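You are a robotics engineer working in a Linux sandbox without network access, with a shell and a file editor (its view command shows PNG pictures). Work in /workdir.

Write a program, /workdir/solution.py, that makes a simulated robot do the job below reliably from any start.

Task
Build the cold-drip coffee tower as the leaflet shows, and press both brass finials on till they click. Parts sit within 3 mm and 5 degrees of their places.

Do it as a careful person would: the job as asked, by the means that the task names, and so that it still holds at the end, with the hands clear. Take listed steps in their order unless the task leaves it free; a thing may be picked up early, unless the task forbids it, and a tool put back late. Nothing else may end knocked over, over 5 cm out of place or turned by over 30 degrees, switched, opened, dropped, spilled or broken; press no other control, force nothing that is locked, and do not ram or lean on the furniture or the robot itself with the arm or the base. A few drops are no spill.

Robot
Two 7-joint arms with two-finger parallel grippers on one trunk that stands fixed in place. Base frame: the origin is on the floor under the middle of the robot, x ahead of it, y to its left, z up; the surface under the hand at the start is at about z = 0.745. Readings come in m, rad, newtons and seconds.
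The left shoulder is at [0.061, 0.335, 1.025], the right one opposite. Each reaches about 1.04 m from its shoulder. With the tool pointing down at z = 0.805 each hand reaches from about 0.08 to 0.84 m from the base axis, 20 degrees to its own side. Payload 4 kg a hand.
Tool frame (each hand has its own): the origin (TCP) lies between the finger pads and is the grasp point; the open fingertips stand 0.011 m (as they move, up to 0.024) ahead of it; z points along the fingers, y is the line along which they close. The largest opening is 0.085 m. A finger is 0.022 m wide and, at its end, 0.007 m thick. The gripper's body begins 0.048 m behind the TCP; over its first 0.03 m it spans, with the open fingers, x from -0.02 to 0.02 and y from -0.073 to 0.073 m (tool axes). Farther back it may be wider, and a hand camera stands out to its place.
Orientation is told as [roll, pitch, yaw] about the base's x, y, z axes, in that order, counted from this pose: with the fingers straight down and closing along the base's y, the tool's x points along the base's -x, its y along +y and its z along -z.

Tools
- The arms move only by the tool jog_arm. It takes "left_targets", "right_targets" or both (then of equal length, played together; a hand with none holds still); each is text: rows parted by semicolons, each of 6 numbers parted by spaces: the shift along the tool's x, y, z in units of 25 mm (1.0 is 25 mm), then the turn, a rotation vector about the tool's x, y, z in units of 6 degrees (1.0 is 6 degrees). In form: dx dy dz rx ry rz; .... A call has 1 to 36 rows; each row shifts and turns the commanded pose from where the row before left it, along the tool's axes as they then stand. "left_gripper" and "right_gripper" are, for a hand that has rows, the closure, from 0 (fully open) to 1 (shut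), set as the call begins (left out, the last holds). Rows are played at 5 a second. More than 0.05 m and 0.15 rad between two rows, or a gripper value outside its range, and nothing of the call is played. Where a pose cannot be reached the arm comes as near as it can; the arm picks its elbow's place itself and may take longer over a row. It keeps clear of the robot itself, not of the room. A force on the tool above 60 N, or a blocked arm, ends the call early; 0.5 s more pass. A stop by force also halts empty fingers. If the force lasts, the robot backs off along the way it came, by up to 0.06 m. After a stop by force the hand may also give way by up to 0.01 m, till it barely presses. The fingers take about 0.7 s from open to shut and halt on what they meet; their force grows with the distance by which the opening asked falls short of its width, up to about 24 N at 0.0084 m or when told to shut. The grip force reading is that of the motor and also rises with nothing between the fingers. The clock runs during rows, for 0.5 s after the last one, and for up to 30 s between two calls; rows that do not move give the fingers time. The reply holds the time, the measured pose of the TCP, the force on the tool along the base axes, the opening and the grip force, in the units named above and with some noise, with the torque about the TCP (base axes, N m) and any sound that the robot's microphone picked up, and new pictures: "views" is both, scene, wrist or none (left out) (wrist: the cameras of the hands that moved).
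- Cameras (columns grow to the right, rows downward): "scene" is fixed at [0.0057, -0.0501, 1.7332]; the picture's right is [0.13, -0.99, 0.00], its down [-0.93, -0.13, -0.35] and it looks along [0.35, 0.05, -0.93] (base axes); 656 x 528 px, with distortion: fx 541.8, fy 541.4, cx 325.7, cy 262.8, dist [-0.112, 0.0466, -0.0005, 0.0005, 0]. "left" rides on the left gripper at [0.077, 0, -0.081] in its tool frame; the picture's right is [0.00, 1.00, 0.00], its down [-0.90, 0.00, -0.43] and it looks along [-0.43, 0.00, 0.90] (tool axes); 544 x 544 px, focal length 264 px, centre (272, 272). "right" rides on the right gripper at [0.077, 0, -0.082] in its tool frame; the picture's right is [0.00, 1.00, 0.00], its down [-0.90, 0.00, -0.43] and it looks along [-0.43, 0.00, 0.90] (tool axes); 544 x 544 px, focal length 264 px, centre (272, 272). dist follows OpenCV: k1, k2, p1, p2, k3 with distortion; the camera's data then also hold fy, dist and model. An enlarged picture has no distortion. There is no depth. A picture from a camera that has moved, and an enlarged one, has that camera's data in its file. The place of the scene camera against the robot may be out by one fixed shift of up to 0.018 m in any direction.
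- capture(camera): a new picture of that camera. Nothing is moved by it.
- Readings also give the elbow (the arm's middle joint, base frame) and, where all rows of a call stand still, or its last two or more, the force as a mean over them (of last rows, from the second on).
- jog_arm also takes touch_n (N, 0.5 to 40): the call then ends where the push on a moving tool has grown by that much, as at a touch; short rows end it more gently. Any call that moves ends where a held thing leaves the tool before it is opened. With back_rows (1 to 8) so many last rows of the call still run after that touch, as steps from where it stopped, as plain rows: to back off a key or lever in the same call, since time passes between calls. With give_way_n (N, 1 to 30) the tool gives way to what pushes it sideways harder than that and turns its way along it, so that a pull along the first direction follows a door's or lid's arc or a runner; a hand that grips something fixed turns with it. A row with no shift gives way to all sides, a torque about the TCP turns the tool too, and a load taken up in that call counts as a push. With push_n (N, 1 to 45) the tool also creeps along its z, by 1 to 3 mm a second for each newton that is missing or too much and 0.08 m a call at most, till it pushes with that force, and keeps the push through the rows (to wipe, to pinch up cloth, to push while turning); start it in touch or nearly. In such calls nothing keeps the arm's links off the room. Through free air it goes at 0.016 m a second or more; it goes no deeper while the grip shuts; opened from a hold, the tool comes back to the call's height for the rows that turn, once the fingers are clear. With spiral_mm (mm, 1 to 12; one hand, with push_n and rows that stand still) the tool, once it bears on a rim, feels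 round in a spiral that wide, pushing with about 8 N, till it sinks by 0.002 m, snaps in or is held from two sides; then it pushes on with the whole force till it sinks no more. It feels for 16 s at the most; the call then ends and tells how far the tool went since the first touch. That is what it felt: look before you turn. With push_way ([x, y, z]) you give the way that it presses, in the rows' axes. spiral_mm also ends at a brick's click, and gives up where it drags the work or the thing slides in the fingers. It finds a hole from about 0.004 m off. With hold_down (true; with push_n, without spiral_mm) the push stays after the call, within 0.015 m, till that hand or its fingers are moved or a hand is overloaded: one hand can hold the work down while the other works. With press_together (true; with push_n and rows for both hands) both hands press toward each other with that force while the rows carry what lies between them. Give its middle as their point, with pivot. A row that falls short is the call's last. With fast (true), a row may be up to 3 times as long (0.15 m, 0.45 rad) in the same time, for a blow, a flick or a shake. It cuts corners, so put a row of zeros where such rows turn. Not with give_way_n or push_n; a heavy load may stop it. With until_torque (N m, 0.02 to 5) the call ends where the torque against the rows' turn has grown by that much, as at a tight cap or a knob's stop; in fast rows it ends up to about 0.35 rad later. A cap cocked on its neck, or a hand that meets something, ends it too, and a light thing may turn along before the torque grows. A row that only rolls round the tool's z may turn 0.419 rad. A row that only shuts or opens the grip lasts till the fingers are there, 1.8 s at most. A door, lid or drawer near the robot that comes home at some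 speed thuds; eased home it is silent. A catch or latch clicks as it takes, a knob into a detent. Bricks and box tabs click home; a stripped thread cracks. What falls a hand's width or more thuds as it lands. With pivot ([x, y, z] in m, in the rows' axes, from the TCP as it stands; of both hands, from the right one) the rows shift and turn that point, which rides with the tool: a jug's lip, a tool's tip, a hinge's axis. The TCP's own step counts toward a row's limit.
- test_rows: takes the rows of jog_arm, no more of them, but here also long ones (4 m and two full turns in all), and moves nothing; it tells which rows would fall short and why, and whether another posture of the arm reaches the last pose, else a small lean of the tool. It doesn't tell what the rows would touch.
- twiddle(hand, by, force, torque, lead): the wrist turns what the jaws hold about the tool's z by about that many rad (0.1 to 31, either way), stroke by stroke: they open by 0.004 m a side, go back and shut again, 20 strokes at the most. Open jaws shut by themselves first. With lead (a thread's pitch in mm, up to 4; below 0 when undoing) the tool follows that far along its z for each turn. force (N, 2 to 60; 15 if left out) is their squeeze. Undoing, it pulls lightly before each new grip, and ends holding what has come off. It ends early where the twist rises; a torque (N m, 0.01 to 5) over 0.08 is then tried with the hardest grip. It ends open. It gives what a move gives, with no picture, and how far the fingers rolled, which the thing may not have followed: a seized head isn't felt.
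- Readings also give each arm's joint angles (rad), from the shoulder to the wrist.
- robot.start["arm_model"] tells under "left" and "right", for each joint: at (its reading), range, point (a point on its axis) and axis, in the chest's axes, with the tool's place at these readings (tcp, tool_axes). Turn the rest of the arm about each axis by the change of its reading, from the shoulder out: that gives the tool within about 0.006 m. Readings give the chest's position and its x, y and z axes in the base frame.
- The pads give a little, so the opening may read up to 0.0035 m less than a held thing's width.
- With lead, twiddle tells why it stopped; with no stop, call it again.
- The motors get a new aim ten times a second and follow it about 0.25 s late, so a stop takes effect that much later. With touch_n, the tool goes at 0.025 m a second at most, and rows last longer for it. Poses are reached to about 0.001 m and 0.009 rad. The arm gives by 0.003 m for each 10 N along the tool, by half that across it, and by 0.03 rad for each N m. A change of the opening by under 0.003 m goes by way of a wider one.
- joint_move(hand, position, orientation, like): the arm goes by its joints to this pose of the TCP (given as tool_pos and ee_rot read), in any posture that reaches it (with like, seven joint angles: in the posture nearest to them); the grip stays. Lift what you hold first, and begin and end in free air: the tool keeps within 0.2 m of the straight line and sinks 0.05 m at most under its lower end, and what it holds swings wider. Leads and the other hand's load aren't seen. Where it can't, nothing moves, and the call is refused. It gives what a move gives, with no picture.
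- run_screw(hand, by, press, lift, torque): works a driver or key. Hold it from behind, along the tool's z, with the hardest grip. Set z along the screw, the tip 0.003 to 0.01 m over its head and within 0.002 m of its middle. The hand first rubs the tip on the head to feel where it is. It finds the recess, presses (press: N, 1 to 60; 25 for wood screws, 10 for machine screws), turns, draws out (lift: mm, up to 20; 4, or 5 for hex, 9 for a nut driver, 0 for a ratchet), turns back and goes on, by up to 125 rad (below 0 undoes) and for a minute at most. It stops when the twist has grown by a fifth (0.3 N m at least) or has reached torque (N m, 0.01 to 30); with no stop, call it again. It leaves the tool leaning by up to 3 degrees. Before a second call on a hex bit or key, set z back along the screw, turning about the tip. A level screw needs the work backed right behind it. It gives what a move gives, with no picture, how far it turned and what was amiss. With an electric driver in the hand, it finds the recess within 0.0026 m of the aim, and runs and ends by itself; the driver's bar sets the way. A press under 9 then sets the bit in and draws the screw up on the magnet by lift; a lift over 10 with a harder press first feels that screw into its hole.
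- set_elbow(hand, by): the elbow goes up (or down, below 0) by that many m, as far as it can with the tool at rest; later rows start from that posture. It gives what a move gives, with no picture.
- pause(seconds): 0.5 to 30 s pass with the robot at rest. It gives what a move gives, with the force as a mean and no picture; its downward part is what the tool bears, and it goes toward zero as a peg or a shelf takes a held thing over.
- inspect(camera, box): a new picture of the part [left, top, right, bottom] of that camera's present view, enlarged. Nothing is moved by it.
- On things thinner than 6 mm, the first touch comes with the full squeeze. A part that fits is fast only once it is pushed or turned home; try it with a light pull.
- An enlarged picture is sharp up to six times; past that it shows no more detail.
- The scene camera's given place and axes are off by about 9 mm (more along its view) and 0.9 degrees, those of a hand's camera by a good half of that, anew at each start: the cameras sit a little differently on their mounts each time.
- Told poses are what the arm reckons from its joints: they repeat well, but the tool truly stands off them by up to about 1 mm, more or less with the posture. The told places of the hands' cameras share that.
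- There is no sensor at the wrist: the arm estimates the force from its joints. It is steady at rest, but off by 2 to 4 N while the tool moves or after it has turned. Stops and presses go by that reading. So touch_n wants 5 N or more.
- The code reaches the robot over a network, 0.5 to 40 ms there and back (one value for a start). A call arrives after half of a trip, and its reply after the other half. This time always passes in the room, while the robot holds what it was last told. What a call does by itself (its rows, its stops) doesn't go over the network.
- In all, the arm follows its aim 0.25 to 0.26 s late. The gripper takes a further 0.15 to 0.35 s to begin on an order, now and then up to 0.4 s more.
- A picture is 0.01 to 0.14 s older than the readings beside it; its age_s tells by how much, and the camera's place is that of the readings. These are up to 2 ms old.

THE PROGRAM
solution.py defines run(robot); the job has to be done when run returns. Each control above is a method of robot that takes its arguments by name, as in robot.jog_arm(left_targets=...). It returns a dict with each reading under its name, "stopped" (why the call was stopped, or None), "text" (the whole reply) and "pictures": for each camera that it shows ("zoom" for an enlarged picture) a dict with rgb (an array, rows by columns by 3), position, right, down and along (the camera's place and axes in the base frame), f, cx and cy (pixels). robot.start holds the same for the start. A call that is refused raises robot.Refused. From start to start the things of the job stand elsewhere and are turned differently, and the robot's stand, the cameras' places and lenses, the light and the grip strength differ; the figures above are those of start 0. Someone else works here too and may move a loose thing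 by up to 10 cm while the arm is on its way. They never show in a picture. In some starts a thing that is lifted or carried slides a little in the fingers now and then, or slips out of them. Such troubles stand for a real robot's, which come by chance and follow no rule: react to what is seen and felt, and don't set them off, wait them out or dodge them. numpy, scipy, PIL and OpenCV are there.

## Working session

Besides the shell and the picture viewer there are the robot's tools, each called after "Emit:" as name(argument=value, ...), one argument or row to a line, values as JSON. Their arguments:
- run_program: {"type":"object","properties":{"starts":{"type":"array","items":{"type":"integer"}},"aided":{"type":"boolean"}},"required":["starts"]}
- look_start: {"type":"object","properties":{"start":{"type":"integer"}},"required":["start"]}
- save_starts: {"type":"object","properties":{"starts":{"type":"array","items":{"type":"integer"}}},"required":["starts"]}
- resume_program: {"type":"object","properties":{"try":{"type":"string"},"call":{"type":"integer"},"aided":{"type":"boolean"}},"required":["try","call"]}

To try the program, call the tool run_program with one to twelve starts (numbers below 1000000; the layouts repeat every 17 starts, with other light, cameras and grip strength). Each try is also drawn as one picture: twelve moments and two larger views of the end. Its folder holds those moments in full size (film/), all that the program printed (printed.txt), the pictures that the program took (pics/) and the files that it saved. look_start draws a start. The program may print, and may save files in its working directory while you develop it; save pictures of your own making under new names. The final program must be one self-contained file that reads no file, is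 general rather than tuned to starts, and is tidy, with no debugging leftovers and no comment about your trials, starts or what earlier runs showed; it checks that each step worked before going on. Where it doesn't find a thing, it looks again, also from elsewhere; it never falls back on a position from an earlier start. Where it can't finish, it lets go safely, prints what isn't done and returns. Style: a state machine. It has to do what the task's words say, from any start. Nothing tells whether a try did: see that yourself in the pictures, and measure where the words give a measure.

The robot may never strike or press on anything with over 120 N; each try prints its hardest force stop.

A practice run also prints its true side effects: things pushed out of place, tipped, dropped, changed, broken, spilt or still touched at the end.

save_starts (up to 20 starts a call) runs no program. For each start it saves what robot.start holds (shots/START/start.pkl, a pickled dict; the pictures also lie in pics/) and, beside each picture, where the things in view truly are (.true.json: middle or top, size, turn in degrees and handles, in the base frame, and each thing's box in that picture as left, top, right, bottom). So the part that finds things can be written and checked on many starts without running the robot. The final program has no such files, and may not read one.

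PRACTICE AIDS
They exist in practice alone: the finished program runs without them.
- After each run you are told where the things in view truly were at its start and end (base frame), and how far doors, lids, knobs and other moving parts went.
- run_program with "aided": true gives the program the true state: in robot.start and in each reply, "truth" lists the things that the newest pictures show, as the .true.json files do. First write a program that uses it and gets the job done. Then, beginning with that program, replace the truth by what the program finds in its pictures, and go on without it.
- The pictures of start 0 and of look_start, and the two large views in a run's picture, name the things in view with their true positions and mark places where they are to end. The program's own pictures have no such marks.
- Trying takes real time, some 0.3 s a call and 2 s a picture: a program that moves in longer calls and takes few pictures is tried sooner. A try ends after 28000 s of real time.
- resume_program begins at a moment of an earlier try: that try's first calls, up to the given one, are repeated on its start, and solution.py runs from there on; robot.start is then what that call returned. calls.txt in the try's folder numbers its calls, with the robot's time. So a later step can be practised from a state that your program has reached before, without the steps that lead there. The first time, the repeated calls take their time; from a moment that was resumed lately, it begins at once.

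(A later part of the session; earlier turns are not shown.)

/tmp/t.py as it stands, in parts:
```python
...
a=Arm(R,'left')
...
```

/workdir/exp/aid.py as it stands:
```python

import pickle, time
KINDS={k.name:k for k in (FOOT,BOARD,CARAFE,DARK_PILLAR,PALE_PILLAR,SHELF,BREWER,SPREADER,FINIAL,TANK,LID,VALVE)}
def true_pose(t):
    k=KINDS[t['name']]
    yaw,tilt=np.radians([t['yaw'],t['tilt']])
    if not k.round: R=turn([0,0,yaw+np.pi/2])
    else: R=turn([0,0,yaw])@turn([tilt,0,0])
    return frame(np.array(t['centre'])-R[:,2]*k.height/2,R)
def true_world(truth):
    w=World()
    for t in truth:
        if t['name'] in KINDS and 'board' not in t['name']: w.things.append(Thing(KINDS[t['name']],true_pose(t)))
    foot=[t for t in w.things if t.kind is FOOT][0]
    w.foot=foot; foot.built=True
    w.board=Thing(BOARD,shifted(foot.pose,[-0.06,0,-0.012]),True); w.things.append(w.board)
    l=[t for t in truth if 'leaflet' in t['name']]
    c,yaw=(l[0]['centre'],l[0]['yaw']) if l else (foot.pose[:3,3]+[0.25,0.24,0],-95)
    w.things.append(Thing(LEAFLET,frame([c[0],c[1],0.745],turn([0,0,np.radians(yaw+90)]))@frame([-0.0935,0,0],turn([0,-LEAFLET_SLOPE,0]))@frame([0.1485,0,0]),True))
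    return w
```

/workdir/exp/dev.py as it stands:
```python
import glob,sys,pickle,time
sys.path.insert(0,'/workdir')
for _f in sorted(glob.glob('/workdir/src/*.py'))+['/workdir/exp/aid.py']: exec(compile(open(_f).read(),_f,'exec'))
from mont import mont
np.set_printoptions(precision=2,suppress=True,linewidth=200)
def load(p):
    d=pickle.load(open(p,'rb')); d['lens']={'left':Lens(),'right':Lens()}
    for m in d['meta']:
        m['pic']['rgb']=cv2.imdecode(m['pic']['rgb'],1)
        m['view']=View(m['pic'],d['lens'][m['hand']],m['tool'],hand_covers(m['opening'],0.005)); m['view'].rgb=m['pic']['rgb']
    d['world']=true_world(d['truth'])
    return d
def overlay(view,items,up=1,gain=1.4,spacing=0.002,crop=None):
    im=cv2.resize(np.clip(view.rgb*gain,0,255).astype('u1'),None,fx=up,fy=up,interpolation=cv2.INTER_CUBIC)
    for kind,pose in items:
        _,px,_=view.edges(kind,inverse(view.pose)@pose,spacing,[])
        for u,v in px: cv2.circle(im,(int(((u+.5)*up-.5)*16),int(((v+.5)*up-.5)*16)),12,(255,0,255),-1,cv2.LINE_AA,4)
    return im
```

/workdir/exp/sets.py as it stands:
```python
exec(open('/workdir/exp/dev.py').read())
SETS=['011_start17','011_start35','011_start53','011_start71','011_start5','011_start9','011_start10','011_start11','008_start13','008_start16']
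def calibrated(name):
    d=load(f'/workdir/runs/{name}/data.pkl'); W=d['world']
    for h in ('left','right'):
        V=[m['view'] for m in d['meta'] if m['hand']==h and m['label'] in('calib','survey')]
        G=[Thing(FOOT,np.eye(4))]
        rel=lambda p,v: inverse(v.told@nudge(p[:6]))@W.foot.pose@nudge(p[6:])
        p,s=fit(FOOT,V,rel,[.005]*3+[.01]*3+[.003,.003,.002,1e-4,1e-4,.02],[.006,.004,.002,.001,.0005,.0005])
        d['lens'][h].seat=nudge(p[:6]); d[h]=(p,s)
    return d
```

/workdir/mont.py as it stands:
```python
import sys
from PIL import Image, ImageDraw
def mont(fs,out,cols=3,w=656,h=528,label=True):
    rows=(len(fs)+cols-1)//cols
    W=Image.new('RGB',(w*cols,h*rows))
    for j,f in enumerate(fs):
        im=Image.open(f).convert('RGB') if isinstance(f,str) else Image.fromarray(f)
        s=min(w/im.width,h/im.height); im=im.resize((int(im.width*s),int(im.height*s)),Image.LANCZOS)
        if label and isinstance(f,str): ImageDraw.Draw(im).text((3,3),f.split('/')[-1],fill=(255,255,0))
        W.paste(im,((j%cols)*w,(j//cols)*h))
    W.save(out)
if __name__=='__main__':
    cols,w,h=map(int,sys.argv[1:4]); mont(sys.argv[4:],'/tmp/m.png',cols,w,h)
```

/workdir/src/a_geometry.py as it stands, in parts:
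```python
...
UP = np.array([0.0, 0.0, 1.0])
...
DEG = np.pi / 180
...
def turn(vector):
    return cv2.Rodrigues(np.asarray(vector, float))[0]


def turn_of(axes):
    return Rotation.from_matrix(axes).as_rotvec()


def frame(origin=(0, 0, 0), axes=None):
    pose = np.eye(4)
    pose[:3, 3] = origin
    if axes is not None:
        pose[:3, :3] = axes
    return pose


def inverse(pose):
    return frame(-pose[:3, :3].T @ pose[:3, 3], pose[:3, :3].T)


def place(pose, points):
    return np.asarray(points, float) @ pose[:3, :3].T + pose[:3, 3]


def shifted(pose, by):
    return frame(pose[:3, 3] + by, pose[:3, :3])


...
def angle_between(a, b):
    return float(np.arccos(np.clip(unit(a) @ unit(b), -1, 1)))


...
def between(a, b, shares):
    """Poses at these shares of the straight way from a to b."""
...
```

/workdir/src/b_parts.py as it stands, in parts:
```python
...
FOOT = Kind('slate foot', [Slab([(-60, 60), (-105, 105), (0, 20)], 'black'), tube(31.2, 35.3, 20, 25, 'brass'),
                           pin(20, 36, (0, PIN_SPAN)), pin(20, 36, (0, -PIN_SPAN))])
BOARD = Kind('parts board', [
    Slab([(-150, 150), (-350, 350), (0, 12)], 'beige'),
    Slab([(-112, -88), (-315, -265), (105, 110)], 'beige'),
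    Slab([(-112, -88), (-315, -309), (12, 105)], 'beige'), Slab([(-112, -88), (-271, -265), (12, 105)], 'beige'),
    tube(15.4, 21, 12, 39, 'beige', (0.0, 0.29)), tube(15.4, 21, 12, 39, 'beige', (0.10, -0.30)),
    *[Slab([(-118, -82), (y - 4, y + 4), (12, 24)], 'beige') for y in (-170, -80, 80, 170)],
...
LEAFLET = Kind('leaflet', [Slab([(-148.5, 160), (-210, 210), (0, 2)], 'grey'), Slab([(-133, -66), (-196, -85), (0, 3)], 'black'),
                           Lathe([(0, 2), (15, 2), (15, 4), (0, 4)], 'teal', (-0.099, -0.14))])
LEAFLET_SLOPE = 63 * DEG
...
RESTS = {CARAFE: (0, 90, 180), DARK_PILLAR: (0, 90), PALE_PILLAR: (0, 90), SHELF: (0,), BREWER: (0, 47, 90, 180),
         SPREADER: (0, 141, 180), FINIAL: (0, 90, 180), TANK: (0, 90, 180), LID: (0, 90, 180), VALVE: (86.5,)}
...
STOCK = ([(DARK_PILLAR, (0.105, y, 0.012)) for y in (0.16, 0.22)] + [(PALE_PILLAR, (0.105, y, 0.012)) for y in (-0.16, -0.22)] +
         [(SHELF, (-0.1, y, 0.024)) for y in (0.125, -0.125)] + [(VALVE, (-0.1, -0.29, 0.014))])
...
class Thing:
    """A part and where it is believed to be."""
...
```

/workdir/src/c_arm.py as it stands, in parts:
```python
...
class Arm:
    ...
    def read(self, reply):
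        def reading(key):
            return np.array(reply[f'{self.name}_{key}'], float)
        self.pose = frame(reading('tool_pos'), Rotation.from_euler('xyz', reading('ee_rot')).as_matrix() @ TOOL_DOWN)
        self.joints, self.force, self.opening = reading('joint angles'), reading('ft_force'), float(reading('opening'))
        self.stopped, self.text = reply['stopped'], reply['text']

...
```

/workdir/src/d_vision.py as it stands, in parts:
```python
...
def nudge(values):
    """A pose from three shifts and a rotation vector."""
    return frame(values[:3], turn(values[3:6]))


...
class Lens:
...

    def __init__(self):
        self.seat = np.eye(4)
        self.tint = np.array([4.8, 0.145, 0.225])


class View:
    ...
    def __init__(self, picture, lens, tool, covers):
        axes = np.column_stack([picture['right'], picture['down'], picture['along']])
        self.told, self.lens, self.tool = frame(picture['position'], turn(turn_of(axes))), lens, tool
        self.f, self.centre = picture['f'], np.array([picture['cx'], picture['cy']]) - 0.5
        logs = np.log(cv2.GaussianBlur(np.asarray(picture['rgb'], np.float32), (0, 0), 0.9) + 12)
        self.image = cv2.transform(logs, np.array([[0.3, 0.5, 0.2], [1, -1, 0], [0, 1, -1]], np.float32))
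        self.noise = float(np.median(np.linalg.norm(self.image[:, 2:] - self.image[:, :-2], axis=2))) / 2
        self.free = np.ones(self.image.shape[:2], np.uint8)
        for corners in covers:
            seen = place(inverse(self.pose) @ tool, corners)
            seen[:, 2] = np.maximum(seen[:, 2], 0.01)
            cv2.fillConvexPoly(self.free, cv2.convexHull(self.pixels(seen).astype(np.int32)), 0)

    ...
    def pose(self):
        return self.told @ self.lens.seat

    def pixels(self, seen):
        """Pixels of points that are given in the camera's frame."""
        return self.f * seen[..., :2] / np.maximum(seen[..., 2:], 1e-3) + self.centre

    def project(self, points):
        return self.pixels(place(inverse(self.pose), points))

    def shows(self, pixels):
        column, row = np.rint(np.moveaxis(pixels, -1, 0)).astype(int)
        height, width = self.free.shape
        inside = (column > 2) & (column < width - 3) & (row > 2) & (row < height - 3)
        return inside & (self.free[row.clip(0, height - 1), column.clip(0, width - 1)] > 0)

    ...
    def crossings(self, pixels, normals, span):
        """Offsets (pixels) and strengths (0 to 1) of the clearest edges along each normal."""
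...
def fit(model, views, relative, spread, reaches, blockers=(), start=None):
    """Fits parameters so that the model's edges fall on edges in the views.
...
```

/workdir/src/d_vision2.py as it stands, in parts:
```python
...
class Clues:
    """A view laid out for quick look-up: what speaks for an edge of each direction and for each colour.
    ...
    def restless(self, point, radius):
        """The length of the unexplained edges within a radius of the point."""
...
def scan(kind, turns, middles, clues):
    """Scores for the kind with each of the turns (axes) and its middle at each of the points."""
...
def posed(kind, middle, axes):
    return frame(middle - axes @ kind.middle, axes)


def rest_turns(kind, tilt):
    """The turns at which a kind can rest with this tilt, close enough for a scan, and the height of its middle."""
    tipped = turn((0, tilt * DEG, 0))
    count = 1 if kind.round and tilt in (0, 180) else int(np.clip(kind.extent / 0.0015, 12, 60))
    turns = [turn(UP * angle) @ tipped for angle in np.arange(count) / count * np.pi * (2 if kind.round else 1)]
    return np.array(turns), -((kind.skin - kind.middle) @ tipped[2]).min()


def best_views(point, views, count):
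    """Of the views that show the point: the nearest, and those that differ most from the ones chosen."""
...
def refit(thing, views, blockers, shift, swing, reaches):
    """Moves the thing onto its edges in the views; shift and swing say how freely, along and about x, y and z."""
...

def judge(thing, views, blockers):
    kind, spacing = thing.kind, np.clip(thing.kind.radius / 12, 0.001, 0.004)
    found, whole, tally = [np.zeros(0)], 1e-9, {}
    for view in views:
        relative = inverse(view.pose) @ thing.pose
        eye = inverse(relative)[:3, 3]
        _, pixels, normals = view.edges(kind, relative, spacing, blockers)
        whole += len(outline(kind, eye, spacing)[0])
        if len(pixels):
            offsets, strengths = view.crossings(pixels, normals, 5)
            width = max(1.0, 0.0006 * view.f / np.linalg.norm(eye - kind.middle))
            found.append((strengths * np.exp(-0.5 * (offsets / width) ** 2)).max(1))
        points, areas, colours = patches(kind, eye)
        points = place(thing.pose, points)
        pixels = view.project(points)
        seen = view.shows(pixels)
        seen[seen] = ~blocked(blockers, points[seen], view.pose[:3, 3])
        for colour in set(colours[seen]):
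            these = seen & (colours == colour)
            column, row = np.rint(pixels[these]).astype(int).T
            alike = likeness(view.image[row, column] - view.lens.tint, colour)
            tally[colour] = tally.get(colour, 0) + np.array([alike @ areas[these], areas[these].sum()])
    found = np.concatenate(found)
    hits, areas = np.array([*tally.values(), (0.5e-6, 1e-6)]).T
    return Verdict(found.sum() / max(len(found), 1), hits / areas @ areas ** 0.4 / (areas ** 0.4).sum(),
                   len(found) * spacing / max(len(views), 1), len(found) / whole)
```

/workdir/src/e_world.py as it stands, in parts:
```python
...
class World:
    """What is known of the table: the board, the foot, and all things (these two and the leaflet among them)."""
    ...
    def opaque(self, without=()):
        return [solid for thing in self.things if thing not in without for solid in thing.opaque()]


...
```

```bash
cd /workdir/src && mv d_vision.py d_views.py && mv e_world.py f_world.py && mv d_vision2.py e_detect.py && mv f_grasps.py h_grasps.py && cat > g_search.py <<'E'


# ---------------------------------------------------------------- searching the table

TABLE_HEIGHT = 0.745
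TILE, CELL = 0.042, 0.006


def grid(x, y, step):
    """Points that fill the two ranges, at no height yet."""
    return np.array([(a, b, 0.0) for a in np.arange(x[0], x[1] + 1e-6, step) for b in np.arange(y[0], y[1] + 1e-6, step)])


def peaks(kind, finds, count, apart):
    """Things at the best of the finds (score, middle, axes) that lie apart from each other."""
    things = []
    for _, middle, axes in sorted(finds, key=lambda find: -find[0]):
        if len(things) < count and all(np.linalg.norm(middle - thing.middle()) > apart or
                                       angle_between(axes[:, 2], thing.pose[:3, 2]) > 0.6 for thing in things):
            things.append(Thing(kind, posed(kind, middle, axes)))
    return things


def find_fixture(kind, turns, middles, views, clues):
    """The best match of a large thing that stands on a known level and turns about the vertical alone."""
    scores = np.vstack([scan(kind, turns, part, clues) for part in np.array_split(middles, len(middles) // 400 + 1)])
    things = peaks(kind, zip(scores.max(1), middles, turns[scores.argmax(1)]), 5, 0.025)
    for thing in things:
        refit(thing, views, (), (0.02, 0.02, 0.002), (0.002, 0.002, 0.15), (0.008, 0.005, 0.003, 0.002))
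    verdicts = [judge(thing, views, (), 0.003) for thing in things]
    return max(zip(things, verdicts), key=lambda pair: pair[1].edges + 0.3 * pair[1].colours)


def find_fixtures(views):
    """A world that holds the foot, the board under it and the leaflet."""
    clues = [Clues(view, 0.01) for view in views]
    yaws = np.array([turn(UP * angle * DEG) for angle in range(-32, 33, 4)])
    middles = grid((0.3, 0.85), (-0.35, 0.35), 0.008) + UP * (TABLE_HEIGHT + 0.012) + FOOT.middle
    foot, on_foot = find_fixture(FOOT, yaws, middles, views, clues)
    board = Thing(BOARD, foot.pose @ frame((-0.06, 0, -0.012)))
    refit(board, views, foot.opaque(), (0.02, 0.02, 0.001), (0.001, 0.001, 0.05), (0.008, 0.005, 0.003, 0.002))
    middles = grid((0.1, 0.5), (-0.55, 0.55), 0.01) + (*foot.pose[:2, 3], TABLE_HEIGHT + 0.1485 * np.sin(LEAFLET_SLOPE))
    leaflet, on_leaflet = find_fixture(LEAFLET, yaws @ turn((0, -LEAFLET_SLOPE, 0)), middles, views, clues)
    return World(board, foot, leaflet), on_foot, on_leaflet
E
cd .. && python - <<'E'
s=open('src/e_detect.py').read()
s=s.replace("def judge(thing, views, blockers):","def judge(thing, views, blockers, tolerance=0.0006):")
s=s.replace("""            offsets, strengths = view.crossings(pixels, normals, 5)
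            width = max(1.0, 0.0006 * view.f / np.linalg.norm(eye - kind.middle))
""","""            width = max(1.0, tolerance * view.f / np.linalg.norm(eye - kind.middle))
            offsets, strengths = view.crossings(pixels, normals, int(2 * width) + 3)
""")
open('src/e_detect.py','w').write(s)
s=open('src/f_world.py').read()
s=s.replace("""    def __init__(self):
        self.board = self.foot = None
        self.things = []
""","""    def __init__(self, board, foot, leaflet):
        self.board, self.foot, self.leaflet = self.things = [board, foot, leaflet]
""")
open('src/f_world.py','w').write(s)
s=open('exp/aid.py').read()
i=s.index('def true_world')
s=s[:i]+'''def true_world(truth):
    T=[Thing(KINDS[t['name']],true_pose(t)) for t in truth if t['name'] in KINDS and 'board' not in t['name']]
    foot=[t for t in T if t.kind is FOOT][0]; foot.built=True
    board=Thing(BOARD,shifted(foot.pose,[-0.06,0,-0.012]),True)
    l=[t for t in truth if 'leaflet' in t['name']]
    c,yaw=(l[0]['centre'],l[0]['yaw']) if l else (foot.pose[:3,3]+[0.25,0.24,0],-95)
    w=World(board,foot,Thing(LEAFLET,frame([c[0],c[1],0.745],turn([0,0,np.radians(yaw+90)]))@frame([-0.0935,0,0],turn([0,-LEAFLET_SLOPE,0]))@frame([0.1485,0,0]),True))
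    w.things+=[t for t in T if t is not foot]
    return w
'''
open('exp/aid.py','w').write(s)
E
cat > /tmp/f3.py <<'E'
exec(open('/workdir/exp/sets.py').read())
def err(a,b): return np.r_[(a.middle()-b.middle())*1000,np.degrees(turn_of(a.pose[:3,:3]@b.pose[:3,:3].T))].round(1)
for name in SETS:
    d=load(f'/workdir/runs/{name}/data.pkl'); W=d['world']
    V=[m['view'] for m in d['meta'] if m['label']=='home']
    t0=time.time(); w,a,b=find_fixtures(V)
    print(name,'%.1f'%(time.time()-t0),'foot',err(w.foot,W.foot),'%.2f %.2f'%(a.edges,a.colours),'board',err(w.board,W.board),'leaf',err(w.leaflet,W.leaflet),'%.2f %.2f'%(b.edges,b.colours))
E
python /tmp/f3.py
```

```text
011_start17 3.7 foot [ 0.7  8.3  6.9 -0.  -0.  -0.5] 0.74 0.71 board [-0.9 13.1  6.4 -0.  -0.  -0.3] leaf [ 6.8  2.6  5.4 -0.   0.  -3.3] 0.58 0.87
011_start35 3.1 foot [-4.7 -9.2  1.4 -0.1 -0.   0.1] 0.70 0.70 board [-3.9 -4.7  2.3 -0.  -0.   0.1] leaf [32.7  4.   4.2 -0.  -0.  -6.4] 0.70 0.83
011_start53 2.4 foot [-3.3  4.4  3.1  0.1 -0.  -0.4] 0.57 0.58 board [ 2.8  1.7  3.   0.  -0.   1. ] leaf [ 9.7 -0.7 -0.5  0.  -0.   0.6] 0.57 0.75
011_start71 2.4 foot [ 3.5 -4.9  4.1 -0.1  0.  -1.3] 0.57 0.69 board [-0.2 -1.8  3.2 -0.1  0.   0.7] leaf [-1.1 -2.5  1.5 -0.1 -0.   1.4] 0.58 0.83
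011_start5 2.4 foot [-7.8  6.7  3.5 -0.  -0.  -0.7] 0.55 0.64 board [-4.4 -4.8  3.3 -0.  -0.  -1.4] leaf [ 40.    5.8  -0.7  -0.   -0.  -11.7] 0.54 0.62
011_start9 2.1 foot [-2.5  7.  -4.8 -0.  -0.   0.1] 0.81 0.80 board [-2.7  4.9 -5.6 -0.  -0.  -0. ] leaf [-1.7  5.3 -4.9  0.   0.  -0.6] 0.73 0.86
011_start10 3.0 foot [-2.3  0.1 -3.  -0.1 -0.   0.1] 0.78 0.77 board [-2.2 -3.1 -1.2 -0.1 -0.   0.2] leaf [ 2.2  1.6 -3.3 -0.   0.1 -0.7] 0.69 0.86
011_start11 3.4 foot [-4.2 -0.9 -0.1 -0.   0.  -0.1] 0.67 0.80 board [-4.8 -1.2 -0.8 -0.   0.   0.2] leaf [-4.1 -1.9 -0.5 -0.   0.   0.3] 0.62 0.86
008_start13 2.3 foot [ 3.1  5.4 -2.3  0.  -0.   1.1] 0.56 0.70 board [-2.2  3.4 -1.9  0.   0.  -1. ] leaf [ 2.8  6.5 -0.5  0.1  0.   0.3] 0.63 0.80
008_start16 2.6 foot [-3.9 -3.3  3.9 -0.  -0.  -0.1] 0.75 0.66 board [-4.7  0.1  3.  -0.  -0.  -0.1] leaf [-2.3 -2.5  2.6 -0.   0.  -0.1] 0.66 0.89
```

```bash
cd /workdir && cat > /tmp/f4.py <<'E'
exec(open('/workdir/exp/sets.py').read())
def err(a,b): return np.r_[(a[:3,3]-b[:3,3])*1000,np.degrees(turn_of(a[:3,:3]@b[:3,:3].T))[2]].round(1)
for name in SETS:
    d=load(f'/workdir/runs/{name}/data.pkl'); W=d['world']
    V=[m['view'] for m in d['meta'] if m['label']=='home']
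    w,a,b=find_fixtures(V)
    for h in ('left','right'):
        V=[m['view'] for m in d['meta'] if m['hand']==h]
        F=w.foot.pose.copy(); F[2,3]=0.757; F[:3,:3]=turn(UP*turn_of(F[:3,:3])[2])
        rel=lambda p,v: inverse(v.told@nudge(p[:6]))@F@nudge(p[6:])
        sp=[.004]*3+[.008]*3+[.01,.01,.002,1e-4,1e-4,.03]
        t0=time.time()
        p,s=fit(FOOT,V,rel,sp,[.012,.008,.005,.003,.002,.001,.0005,.0005])
        out='%s %s A %.2f'%(name,h[0],s),err(F@nudge(p[6:]),W.foot.pose),(p[:6]*1000).round(1),'%.1f'%(time.time()-t0)
        t0=time.time()
        q,s=fit([Thing(FOOT,np.eye(4)),Thing(BOARD,frame((-.06,0,-.012)))],V,rel,sp,[.01,.006,.003,.002])
        q,s=fit(FOOT,V,rel,sp,[.002,.001,.0005,.0005],start=q)
        print(*out,'B %.2f'%s,err(F@nudge(q[6:]),W.foot.pose),((q-p)[:6]*1000).round(1),'%.1f'%(time.time()-t0))
E
python /tmp/f4.py
```

```text
011_start17 l A 0.66 [ 0.9  0.7 -0.9  0.1] [ -0.5  -0.2  -4.4  -6.6  -5.9 -10.2] 0.5 B 0.66 [ 0.9  0.7 -0.9  0.1] [-0.  0. -0.  0.  0. -0.] 1.2
011_start17 r A 0.54 [ 1.   3.4  1.5 -0.1] [ 0.9 -5.7 -6.1 -8.  16.3 -3.4] 0.6 B 0.54 [ 1.   3.4  1.6 -0.1] [ 0.  0. -0.  0. -0.  0.] 1.6
011_start35 l A 0.60 [-0.2 -0.2 -1.9 -0. ] [-0.9 -2.3 11.6  3.2 -4.6  0.2] 0.7 B 0.60 [-0.2 -0.2 -1.9 -0. ] [-0.  0. -0.  0.  0.  0.] 1.5
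011_start35 r A 0.69 [0.4 0.9 1.6 0. ] [-6.1 -5.8 -7.2 -2.5 -1.   6.7] 0.7 B 0.69 [0.4 0.9 1.6 0. ] [-0. -0.  0. -0.  0.  0.] 1.5
011_start53 l A 0.66 [ 1.1 -0.1 -1.1 -0. ] [ 0.5 -0.5 -0.4  3.8  0.3 -7.3] 0.7 B 0.66 [ 1.1 -0.1 -1.1 -0. ] [-0. -0.  0. -0.  0. -0.] 1.4
011_start53 r A 0.64 [ 0.2  0.2  1.7 -0.2] [-3.4  7.   5.7 -9.9  8.6  3.1] 0.6 B 0.64 [ 0.2  0.2  1.7 -0.2] [-0.  0. -0.  0.  0.  0.] 1.5
011_start71 l A 0.62 [-0.3 -0.  -1.3  0. ] [ 1.3  0.8  6.   8.1 -8.   6.3] 0.7 B 0.62 [-0.3 -0.  -1.3  0. ] [ 0. -0. -0. -0.  0. -0.] 1.5
011_start71 r A 0.67 [-0.2 -0.2  0.6 -0.1] [-3.7  3.5 -4.7 -2.5  5.8 -2.5] 0.6 B 0.67 [-0.2 -0.2  0.6 -0.1] [-0. -0.  0. -0.  0.  0.] 1.3
011_start5 l A 0.66 [ 0.   0.  -0.5  0. ] [-2.3  2.6 -5.5 -1.4 -9.9  1.4] 0.6 B 0.66 [ 0.   0.  -0.5  0. ] [ 0.  0. -0. -0. -0. -0.] 1.2
011_start5 r A 0.67 [-0.  -0.4  1.5 -0.1] [ 4.5 -6.5  0.9  5.2  5.5 -3.5] 0.6 B 0.67 [-0.  -0.4  1.5 -0.1] [-0. -0. -0. -0.  0. -0.] 1.6
011_start9 l A 0.70 [ 0.2  1.  -0.3  0. ] [ 4.1 -3.8 -8.  -3.4  1.  -2.3] 0.5 B 0.70 [ 0.2  1.  -0.3  0. ] [ 0.  0.  0.  0. -0.  0.] 1.3
011_start9 r A 0.69 [-0.1  1.3  0.9 -0. ] [ 1.  -1.5 -4.5 -0.4  5.9  2.9] 0.6 B 0.69 [-0.1  1.3  0.9 -0. ] [ 0. -0.  0. -0. -0.  0.] 1.3
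011_start10 l A 0.66 [-0.1 -0.4 -0.6  0. ] [ 7.9 -3.1  7.9 -3.9 -1.1 -2.2] 0.6 B 0.66 [-0.1 -0.4 -0.6  0. ] [-0. -0. -0.  0.  0.  0.] 1.2
011_start10 r A 0.66 [-0.5  0.5  1.  -0.1] [-1.7  0.1  0.7 -0.6 -3.5  7.8] 0.5 B 0.66 [-0.5  0.5  1.  -0.1] [ 0. -0. -0.  0. -0.  0.] 1.2
011_start11 l A 0.61 [ 1.  -0.3 -0.9  0.1] [-0.1 -1.6  0.9  9.3  1.  -5.5] 0.7 B 0.61 [ 1.  -0.3 -0.9  0.1] [-0.  0.  0.  0.  0.  0.] 1.5
011_start11 r A 0.71 [ 0.2 -0.3  1.  -0.1] [-3.6  1.8 -0.6  9.5  5.2 -0.4] 0.7 B 0.71 [ 0.2 -0.3  1.  -0.1] [ 0. -0. -0. -0. -0.  0.] 1.6
008_start13 l A 0.62 [ 0.1  1.  -1.5  0.1] [ 1.   3.4 -4.1 -1.4  2.4  2.9] 1.0 B 0.62 [ 0.1  1.  -1.5  0.1] [-0. -0.  0. -0.  0.  0.] 2.3
008_start13 r A 0.64 [-0.2 -0.3  0.4 -0. ] [ 0.2 -3.2 -0.5  6.4  6.7  0.6] 1.0 B 0.64 [-0.2 -0.3  0.4 -0. ] [ 0. -0.  0. -0. -0.  0.] 2.8
008_start16 l A 0.52 [0.3 1.2 0.1 0.2] [-1.1 -3.4  5.5 -4.7 -4.8 -6.5] 1.0 B 0.52 [0.3 1.2 0.1 0.2] [-0.   0.  -0.   0.1 -0.   0. ] 2.6
008_start16 r A 0.64 [-0.6 -0.2  0.8 -0.1] [-3.7  2.7 -4.9 12.7  8.7  2.8] 1.3 B 0.64 [-0.6 -0.2  0.8 -0.1] [-0.  0. -0.  0.  0. -0.] 3.1
```

```bash
cd /workdir && cat > /tmp/f5.py <<'E'
exec(open('/workdir/exp/sets.py').read())
for name,h in (('011_start17','right'),('008_start16','left'),('011_start9','right')):
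    d=calibrated(name); W=d['world']
    p,s=d[h]; F=W.foot.pose@nudge(p[6:])
    print(name,s,(p*1000).round(1))
    for m in d['meta']:
        if m['hand']!=h: continue
        v=m['view']
        rel=lambda q,v: inverse(v.pose)@nudge([0,0,0,0,0,0])@F@nudge([q[0],q[1],q[2],0,0,q[3]])
        q,s=fit(FOOT,[v],rel,[.003,.003,.003,.02],[.003,.002,.001,.0005,.0005])
        _,s0=fit(FOOT,[v],rel,[1e-6]*4,[.0005])
        print('  ',m['label'],'%.2f -> %.2f'%(s0,s),(q*1000).round(1),m['joints'].round(2),m['pic'].get('age_s'))
E
python /tmp/f5.py
```

```text
011_start17 0.5077040473369682 [  1.4  -6.4  -6.3 -10.3  14.7  -2.6   1.    3.3   1.5  -0.   -0.   -3.5]
   home 0.64 -> 0.74 [-0.5  1.7 -0.3 -0.5] [-0.05 -0.15 -0.04  1.75 -0.01  1.1   0.01] 0.108
   survey 0.00 -> 0.00 [0. 0. 0. 0.] [-0.19  0.11  0.16  1.46 -0.02  1.56  0.35] 0.114
   survey 0.47 -> 0.85 [0.3 1.  0.2 1.9] [-0.13 -0.4   0.13  2.01 -0.04  1.19  0.27] 0.115
   survey 0.53 -> 0.75 [-0.6  1.   0.1  4.9] [-0.07 -0.18 -0.34  1.76 -0.01  1.38 -0.26] 0.106
   survey 0.47 -> 0.68 [ 1.3  0.3 -0.3  1.9] [ 0.13 -0.22  0.43  2.05 -0.45  1.2   1.48] 0.127
   calib 0.56 -> 0.62 [ 0.3 -0.  -0.6 -1.8] [ 0.12  0.43  0.4   1.96 -0.91  1.21  2.36] 0.115
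   calib 0.52 -> 0.64 [-0.5  0.7 -1.4  1.1] [ 0.3   0.5   0.36  1.67 -0.71  1.26  2.18] 0.112
   calib 0.29 -> 0.76 [-1.8 -0.2 -0.3  4.6] [ 0.88  0.49  0.42  1.46 -0.21  1.24  1.66] 0.114
   calib 0.69 -> 0.75 [-0.1 -0.2 -0.7  2.7] [ 1.06  0.43  0.22  1.58  0.09  1.11 -1.42] 0.127
008_start16 0.5811616569914487 [-0.9 -2.6  6.7 -0.8 -6.  -3.6  0.2  1.1 -0.8  0.  -0.  -0.4]
   home 0.50 -> 0.58 [-0.2 -0.9 -3.8 -4.3] [-0.02 -0.15 -0.02  1.75 -0.01  1.1   0.01] 0.126
   survey 0.00 -> 0.00 [0. 0. 0. 0.] [-0.16  0.12  0.19  1.46 -0.02  1.57  0.34] 0.114
   survey 0.37 -> 0.48 [ 0.3 -2.6 -2.5 -2.5] [-0.04 -0.32  0.88  2.04 -0.28  1.25  1.51] 0.126
   survey 0.59 -> 0.68 [ 0.2 -0.9 -0.6 -2.7] [-0.57 -0.22 -0.68  1.75 -0.12  1.39 -0.1 ] 0.127
   survey 0.55 -> 0.59 [ 0.7 -0.7 -1.8  0.2] [-0.3  -0.19  0.09  2.04 -0.53  1.26  1.59] 0.135
   calib 0.48 -> 0.62 [-0.6 -0.4 -0.4 -0.4] [-0.03  0.39 -0.14  1.94 -0.63  0.86  1.91] 0.136
   calib 0.50 -> 0.58 [ 0.4  0.1 -0.1  2.1] [-0.03  0.53 -0.16  1.7  -0.5   1.06  2.  ] 0.132
   calib 0.66 -> 0.67 [-0.2  0.3 -0.4  0.2] [ 0.82  0.43  0.23  1.57 -0.1   1.15  0.22] 0.126
   calib 0.73 -> 0.73 [ 0.   0.1  0.1 -0.2] [ 1.3   0.56  0.63  1.49 -0.16  1.18 -1.46] 0.12
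   calib 0.58 -> 0.60 [ 0.1  0.1 -0.   0.4] [-0.32  0.44 -0.52  1.94 -0.44  0.78  1.73] 0.114
   calib 0.66 -> 0.70 [-0.1 -0.2  0.4 -1.1] [ 0.16  0.54 -0.44  1.48  0.05  1.16  1.53] 0.131
   close 0.19 -> 0.37 [ 1.3 -2.3  1.   6.6] [ 0.75 -1.76  1.88  2.15  0.65  1.21  1.6 ] 0.126
   close 0.00 -> 0.00 [0. 0. 0. 0.] [-1.33 -0.41 -1.78  2.31 -0.08  0.81 -1.71] 0.114
   close 0.29 -> 0.54 [-0.5 -1.8  0.2 -1.6] [-0.4   0.56  0.2   1.95 -0.88  1.12  2.49] 0.105
   close 0.20 -> 0.70 [-0.7 -1.5 -0.1  1.3] [ 0.3   0.36 -0.42  1.96  0.63  0.93 -1.88] 0.12
   close 0.19 -> 0.57 [ 1.6 -0.5 -0.1  1.2] [ 0.09  0.56  0.11  1.98 -0.48  1.05  2.71] 0.109
   close 0.20 -> 0.60 [ 1.8 -1.2  0.5 -0.4] [ 0.57  0.36 -0.58  2.13  0.46  0.86 -2.51] 0.125
   close 0.00 -> 0.00 [0. 0. 0. 0.] [ 0.89 -1.49  1.78  1.93  0.47  1.07  1.54] 0.104
   close 0.00 -> 0.00 [0. 0. 0. 0.] [ 1.51 -0.88  1.84  2.04  0.64  0.88  1.09] 0.104
   close 0.00 -> 0.00 [0. 0. 0. 0.] [-0.64  0.58  0.04  1.97 -0.76  0.84  2.31] 0.128
   close 0.00 -> 0.00 [0. 0. 0. 0.] [-0.41  0.49  0.13  1.96 -0.59  0.79  2.02] 0.121
011_start9 0.6786511532428262 [ 1.  -1.5 -4.5 -0.4  6.   3.  -0.1  1.3  1.  -0.  -0.  -0.2]
   home 0.74 -> 0.75 [ 0.1  0.8 -1.4  1. ] [-0.03 -0.15 -0.03  1.75  0.    1.1   0.  ] 0.019
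   survey 0.00 -> 0.00 [0. 0. 0. 0.] [-0.24  0.27  0.22  1.26 -0.06  1.61  0.45] 0.026
   survey 0.62 -> 0.71 [ 0.4  1.8 -1.8  0.9] [-0.16 -0.32  0.68  2.08 -0.3   1.09  1.21] 0.018
   survey 0.76 -> 0.77 [-0.1  0.3  0.1  0.9] [-0.14 -0.08 -0.23  1.69 -0.    1.36 -0.09] 0.032
   survey 0.64 -> 0.68 [ 0.8  0.6 -1.9 -0. ] [-0.04 -0.26  0.28  2.09 -0.44  1.1   1.27] 0.034
   calib 0.61 -> 0.64 [-0.2 -0.  -0.2 -0.4] [-0.03  0.36  0.35  2.07 -0.97  1.09  2.31] 0.02
   calib 0.58 -> 0.63 [-0.3  0.9 -1.1 -2.5] [ 0.1   0.59  0.25  1.49 -0.64  1.35  2.18] 0.031
   calib 0.75 -> 0.78 [ 0.1  0.  -0.   1.6] [ 0.68  0.52  0.33  1.39 -0.17  1.25  1.76] 0.017
   calib 0.77 -> 0.78 [-0.  -0.1  0.2  1.1] [ 0.9   0.42  0.22  1.59  0.09  1.08 -1.27] 0.036
```

```bash
cd /workdir && python - <<'E'
s=open('src/d_views.py').read()
s=s.replace("""        self.f, self.centre = picture['f']""","""        self.drift = np.eye(4)
        self.f, self.centre = picture['f']""")
s=s.replace("return self.told @ self.lens.seat","return self.drift @ self.told @ self.lens.seat")
open('src/d_views.py','w').write(s)
E
cat >> src/g_search.py <<'E'


def calibrate(lens, views, world):
    """Finds how the camera sits on its mount from its views of the foot; gives the foot's pose as they show it."""
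    level = frame((*world.foot.pose[:2, 3], TABLE_HEIGHT + 0.012), turn(UP * turn_of(world.foot.pose[:3, :3])))
    values, support = fit(FOOT, views, lambda values, view: inverse(view.told @ nudge(values)) @ level @ nudge(values[6:]),
                          [0.004] * 3 + [0.008] * 3 + [0.01, 0.01, 0.002, 1e-4, 1e-4, 0.03],
                          (0.012, 0.008, 0.005, 0.003, 0.002, 0.001, 0.0005, 0.0005))
    lens.seat = nudge(values)
    points = place(world.board.pose, grid((-0.14, 0.14), (-0.34, 0.34), 0.01) + UP * 0.012)
    shown = [(view, np.rint(pixels[view.shows(pixels)]).astype(int)) for view in views for pixels in [view.project(points)]]
    lens.tint = np.median(np.vstack([view.image[pixels[:, 1], pixels[:, 0]] for view, pixels in shown]), 0)
    return level @ nudge(values[6:]), support


def anchor(view, things, blockers=(), reaches=(0.003, 0.002, 0.001, 0.0006)):
    """Takes up the arm's small error at this posture, so that the things stand in the view where they are known to."""
    about = view.told @ view.lens.seat

    def drift(values):
        return about @ nudge(values) @ inverse(about)
    values, support = fit(things, [view], lambda values, _: inverse(drift(values) @ about), [0.0012] * 3 + [0.003] * 3,
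                          reaches, blockers)
    view.drift = drift(values)
    return support


def ground(world, points):
    """The height of the table, the board or the foot under each point."""
    heights = np.full(len(points), world.board.pose[2, 3])
    for thing in (world.board, world.foot):
        spans = thing.kind.slabs[0].spans
        inside = (np.abs(place(inverse(thing.pose), points)[:, :2]) < spans[:2, 1]).all(1)
        heights[inside] = thing.pose[2, 3] + spans[2, 1]
    return heights


def candidates(world, kind, tiles, clues, count):
    """The likeliest poses at which a part of this kind rests in one of the tiles."""
    cells, finds = grid(*[((CELL - TILE) / 2, (TILE - CELL) / 2)] * 2, CELL), []
    for tilt in RESTS[kind]:
        turns, height = rest_turns(kind, tilt)
        for tile in tiles:
            middles = tile + cells
            middles[:, 2] = ground(world, middles) + height
            views = best_views(middles.mean(0), list(clues), 4)
            unrest = sorted(clues[view].restless(middles.mean(0), kind.extent + TILE / 2) for view in views)
            if unrest and unrest[len(unrest) // 2] > 1.5 * kind.extent:
                scores = scan(kind, turns, middles, [clues[view] for view in views])
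                cell, which = np.unravel_index(scores.argmax(), scores.shape)
                finds.append((scores.max(), middles[cell], turns[which]))
    return peaks(kind, finds, count, 0.02), sorted(f[0] for f in finds)[::-1]
E
cat > exp/sets.py <<'E'
exec(open('/workdir/exp/dev.py').read())
import os
SETS=['011_start17','011_start35','011_start53','011_start71','011_start5','011_start9','011_start10','011_start11','008_start13','008_start16']
def err(a,b):
    return np.r_[(a.middle()-b.middle())*1000,np.degrees(angle_between(a.pose[:3,2],b.pose[:3,2]) if a.kind.round else turn_of(a.pose[:3,:3]@b.pose[:3,:3].T)[2])].round(1)
def prepared(name):
    """data with calibrated, anchored views and a found world"""
    d=load(f'/workdir/runs/{name}/data.pkl'); d['meta']=[m for m in d['meta'] if m['label'] in('home','survey','calib')]
    c=f'/tmp/prep_{name}.pkl'
    if not os.path.exists(c):
        w,a,b=find_fixtures([m['view'] for m in d['meta'] if m['label']=='home'])
        F=[calibrate(d['lens'][h],[m['view'] for m in d['meta'] if m['hand']==h],w)[0] for h in ('left','right')]
        w.foot.pose=between(*F,[0.5])[0]
        V=[m['view'] for m in d['meta']]
        w.board.pose=w.foot.pose@frame((-0.06,0,-0.012))
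        refit(w.board,V,w.foot.opaque(),(0.005,0.005,0.0003),(1e-4,1e-4,0.02),(0.005,0.003,0.002,0.001))
        for v in V: anchor(v,[w.foot,w.board])
        refit(w.leaflet,V,(),(0.03,0.03,0.001),(0.001,0.001,0.2),(0.02,0.012,0.008,0.005,0.003,0.002))
        pickle.dump(([t.pose for t in w.things],[(l.seat,l.tint) for l in d['lens'].values()],[v.drift for v in V]),open(c,'wb'))
    P,L,D=pickle.load(open(c,'rb'))
    d['found']=World(*[Thing(k,p,True) for k,p in zip((BOARD,FOOT,LEAFLET),P)])
    for l,x in zip(d['lens'].values(),L): l.seat,l.tint=x
    for m,x in zip(d['meta'],D): m['view'].drift=x
    return d
E
cat > /tmp/f6.py <<'E'
exec(open('/workdir/exp/sets.py').read())
for name in SETS:
    t0=time.time(); d=prepared(name); W=d['world']; w=d['found']
    print(name,'%.1f'%(time.time()-t0),err(w.foot,W.foot),err(w.board,W.board),err(w.leaflet,W.leaflet),[l.tint.round(2) for l in d['lens'].values()])
    V=[m['view'] for m in d['meta']]
    for kind,at in STOCK:
        t=Thing(kind,w.board.pose@frame(at)); views=best_views(t.middle(),V,5)
        refit(t,views,w.opaque(),0.003,0.03,(0.003,0.002,0.001,0.0006)); j=judge(t,views,w.opaque())
        tr=min([x for x in W.things if x.kind is kind] or [t],key=lambda x:np.linalg.norm(x.middle()-t.middle()))
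        print('   %-18s'%kind.name,len(views),'%.2f %.2f'%(j.edges,j.colours),err(t,tr))
E
rm -f /tmp/prep_*; python /tmp/f6.py
```

```text
011_start17 8.7 [ 0.9  2.   0.3 -0. ] [ 0.8  2.3 -0.6  0. ] [1.2 1.7 2.8 0.3] [array([4.74, 0.14, 0.21], dtype=float32), array([4.44, 0.12, 0.18], dtype=float32)]
   long dark pillar   5 0.66 0.91 [0.7 2.5 3.2 0.3]
   long dark pillar   5 0.69 0.90 [1.  2.1 1.5 0.2]
   short pale pillar  5 0.65 0.96 [0.8 1.6 2.  0.4]
   short pale pillar  5 0.59 0.92 [1.7 2.1 1.  0.2]
   tower shelf        5 0.74 0.87 [ 0.4  1.9 -0.1 -0.2]
   tower shelf        5 0.73 0.84 [0.7 1.7 1.  0.4]
   drip valve rod     5 0.71 0.79 [1.  1.7 2.6 0.3]
011_start35 7.4 [ 0.1  0.4 -0.1 -0. ] [ 0.1  0.2 -0.7  0. ] [34.3  8.9  2.6 -6.6] [array([4.64, 0.16, 0.22], dtype=float32), array([4.6 , 0.11, 0.21], dtype=float32)]
   long dark pillar   5 0.55 0.91 [0.2 0.8 1.5 0.7]
   long dark pillar   5 0.58 0.89 [0.2 0.4 1.4 0.4]
   short pale pillar  5 0.65 0.95 [0.4 0.2 0.9 0.2]
   short pale pillar  5 0.62 0.93 [1.1 0.2 0.3 0.7]
   tower shelf        5 0.73 0.70 [-0.4  0.4  0.5 -0.2]
   tower shelf        5 0.61 0.87 [0.2 0.1 0.8 0.4]
   drip valve rod     4 0.70 0.68 [ 0.2 -0.1  1.9  0.2]
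011_start53 8.2 [ 0.7  0.   0.3 -0.1] [ 0.4  0.3 -0.2 -0.2] [ 2.7 -1.   0.8 -0.1] [array([4.66, 0.15, 0.23], dtype=float32), array([4.61, 0.16, 0.23], dtype=float32)]
   long dark pillar   5 0.61 0.88 [ 1.4 -0.4  1.3  0.7]
   long dark pillar   5 0.69 0.80 [1.4 0.  1.9 0.3]
   short pale pillar  5 0.64 0.93 [-0.2 -0.5  2.4  0.4]
   short pale pillar  5 0.59 0.88 [ 0.4 -0.   0.9  0.3]
   tower shelf        5 0.75 0.64 [ 0.6  0.4  0.5 -0.3]
   tower shelf        5 0.68 0.88 [-0.2  0.3  0.7 -0. ]
   drip valve rod     5 0.66 0.65 [-0.7  0.2  2.3  0.4]
011_start71 8.2 [-0.2 -0.1 -0.3 -0. ] [-0.4 -0.1 -1.  -0. ] [ 0.7 -1.   1.2  0.3] [array([4.67, 0.15, 0.21], dtype=float32), array([4.58, 0.18, 0.24], dtype=float32)]
   long dark pillar   4 0.54 0.88 [ 0.1 -0.7  0.3  0.9]
   long dark pillar   5 0.61 0.87 [ 0.1 -0.1  1.   0.5]
   short pale pillar  5 0.62 0.96 [-0.2 -0.7  1.   0.4]
   short pale pillar  5 0.59 0.92 [ 0.2 -0.3  0.7  0.4]
   tower shelf        5 0.68 0.67 [-0.6 -0.   0.3 -0.3]
   tower shelf        5 0.62 0.87 [-0.7 -0.2  0.3  0.1]
   drip valve rod     5 0.67 0.68 [-0.8 -0.6  1.1  0.2]
011_start5 7.8 [-0.  -0.2  0.5 -0. ] [-0.3 -0.  -0.1  0. ] [ 1.1  0.   0.6 -0.2] [array([4.67, 0.18, 0.26], dtype=float32), array([4.59, 0.14, 0.23], dtype=float32)]
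   long dark pillar   5 0.63 0.86 [-0.1  0.2  2.2  0.5]
   long dark pillar   5 0.67 0.91 [-0.2  0.   2.8  0.3]
   short pale pillar  5 0.68 0.95 [-0.  -0.5  1.8  0.3]
   short pale pillar  5 0.64 0.92 [ 0.3 -0.4  1.1  0.3]
   tower shelf        5 0.70 0.84 [-0.6  0.2  0.9 -0.2]
   tower shelf        5 0.69 0.87 [-0.4 -0.4  0.7  0.1]
   drip valve rod     5 0.68 0.68 [-0.5 -0.6  2.   0.2]
011_start9 8.1 [0.  1.2 0.3 0. ] [-0.1  1.1 -0.3 -0.1] [ 2.1  0.7 -1.  -0.6] [array([4.81, 0.13, 0.23], dtype=float32), array([4.5 , 0.15, 0.23], dtype=float32)]
   long dark pillar   5 0.66 0.92 [-0.1  1.2  2.8  0.4]
   long dark pillar   5 0.69 0.90 [0.1 1.1 2.4 0.3]
   short pale pillar  5 0.66 0.90 [-0.2  0.5  1.4  0.3]
   short pale pillar  5 0.64 0.90 [0.2 0.6 0.9 0.1]
   tower shelf        5 0.74 0.74 [-0.6  1.3  0.6 -0.2]
   tower shelf        5 0.68 0.88 [-0.5  0.9  0.6  0.2]
   drip valve rod     5 0.66 0.81 [-0.8  0.3  1.5  0.3]
011_start10 7.3 [-0.3  0.   0.2 -0. ] [-0.6  0.  -0.4 -0. ] [ 1.2 -0.2 -0.  -0.3] [array([4.63, 0.16, 0.22], dtype=float32), array([4.6 , 0.18, 0.23], dtype=float32)]
   long dark pillar   5 0.60 0.93 [0.  0.3 1.9 0.4]
   long dark pillar   5 0.62 0.89 [0.1 0.1 1.4 0.2]
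   short pale pillar  5 0.58 0.93 [-0.4 -0.3  0.9  0.4]
   short pale pillar  5 0.57 0.91 [-0.1 -0.3  1.2  0.3]
   tower shelf        5 0.69 0.76 [-0.7  0.3  0.9 -0.3]
   tower shelf        5 0.63 0.85 [-0.6  0.   1.   0.1]
   drip valve rod     4 0.65 0.65 [-0.9 -0.4  1.2  0.4]
011_start11 8.5 [ 0.6 -0.3  0.1 -0. ] [ 0.3 -0.2 -0.3 -0.1] [ 2.3 -0.6  0.7 -0.2] [array([4.67, 0.16, 0.22], dtype=float32), array([4.62, 0.16, 0.23], dtype=float32)]
   long dark pillar   5 0.60 0.89 [ 0.7 -0.5  1.8  0.5]
   long dark pillar   5 0.59 0.87 [ 0.7 -0.3  3.1  0.2]
   short pale pillar  5 0.66 0.87 [ 0.5 -0.7  0.7  0.5]
   short pale pillar  5 0.67 0.92 [ 0.4 -0.5  1.   0.3]
   tower shelf        5 0.66 0.82 [ 0.2 -0.2  0.7 -0.3]
   tower shelf        5 0.65 0.93 [-0.2 -0.7  0.7  0.2]
   drip valve rod     5 0.65 0.81 [-0.6 -1.   0.8  0.3]
008_start13 9.8 [-0.1  0.4 -0.8  0. ] [-0.6  0.5 -1.   0. ] [ 0.6  0.7 -0.1 -0. ] [array([4.57, 0.12, 0.19], dtype=float32), array([4.37, 0.14, 0.2 ], dtype=float32)]
   long dark pillar   5 0.62 0.84 [-0.3  0.7  1.3  0.4]
   long dark pillar   5 0.64 0.89 [-0.2  0.8  0.8  0.5]
   short pale pillar  5 0.61 0.78 [-0.   0.   0.3  0.1]
   short pale pillar  5 0.61 0.82 [ 0.1 -0.1  0.1  0.1]
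   tower shelf        5 0.67 0.79 [-0.7  0.5  0.4  0.1]
   tower shelf        5 0.65 0.81 [-0.5 -0.  -0.5 -0. ]
   drip valve rod     5 0.66 0.66 [-0.7 -0.3  0.9  0.2]
008_start16 9.0 [-0.2  0.4 -0.   0. ] [-0.4  0.1 -0.4 -0.1] [ 0.9 -0.1  1.4  0.2] [array([4.64, 0.12, 0.17], dtype=float32), array([4.56, 0.13, 0.15], dtype=float32)]
   long dark pillar   4 0.52 0.87 [ 0.6 -0.3  0.2  0.7]
   long dark pillar   5 0.54 0.83 [0.2 0.3 1.  0.5]
   short pale pillar  4 0.66 0.95 [-0.1  0.   0.   0.2]
   short pale pillar  5 0.61 0.96 [-0.1 -0.1  0.9  0.3]
   tower shelf        5 0.67 0.77 [-0.4  0.5  0.4 -0.2]
   tower shelf        5 0.67 0.77 [-1.   0.1  0.  -0.1]
   drip valve rod     4 0.72 0.83 [-1.3 -0.2  2.3  0.3]
```

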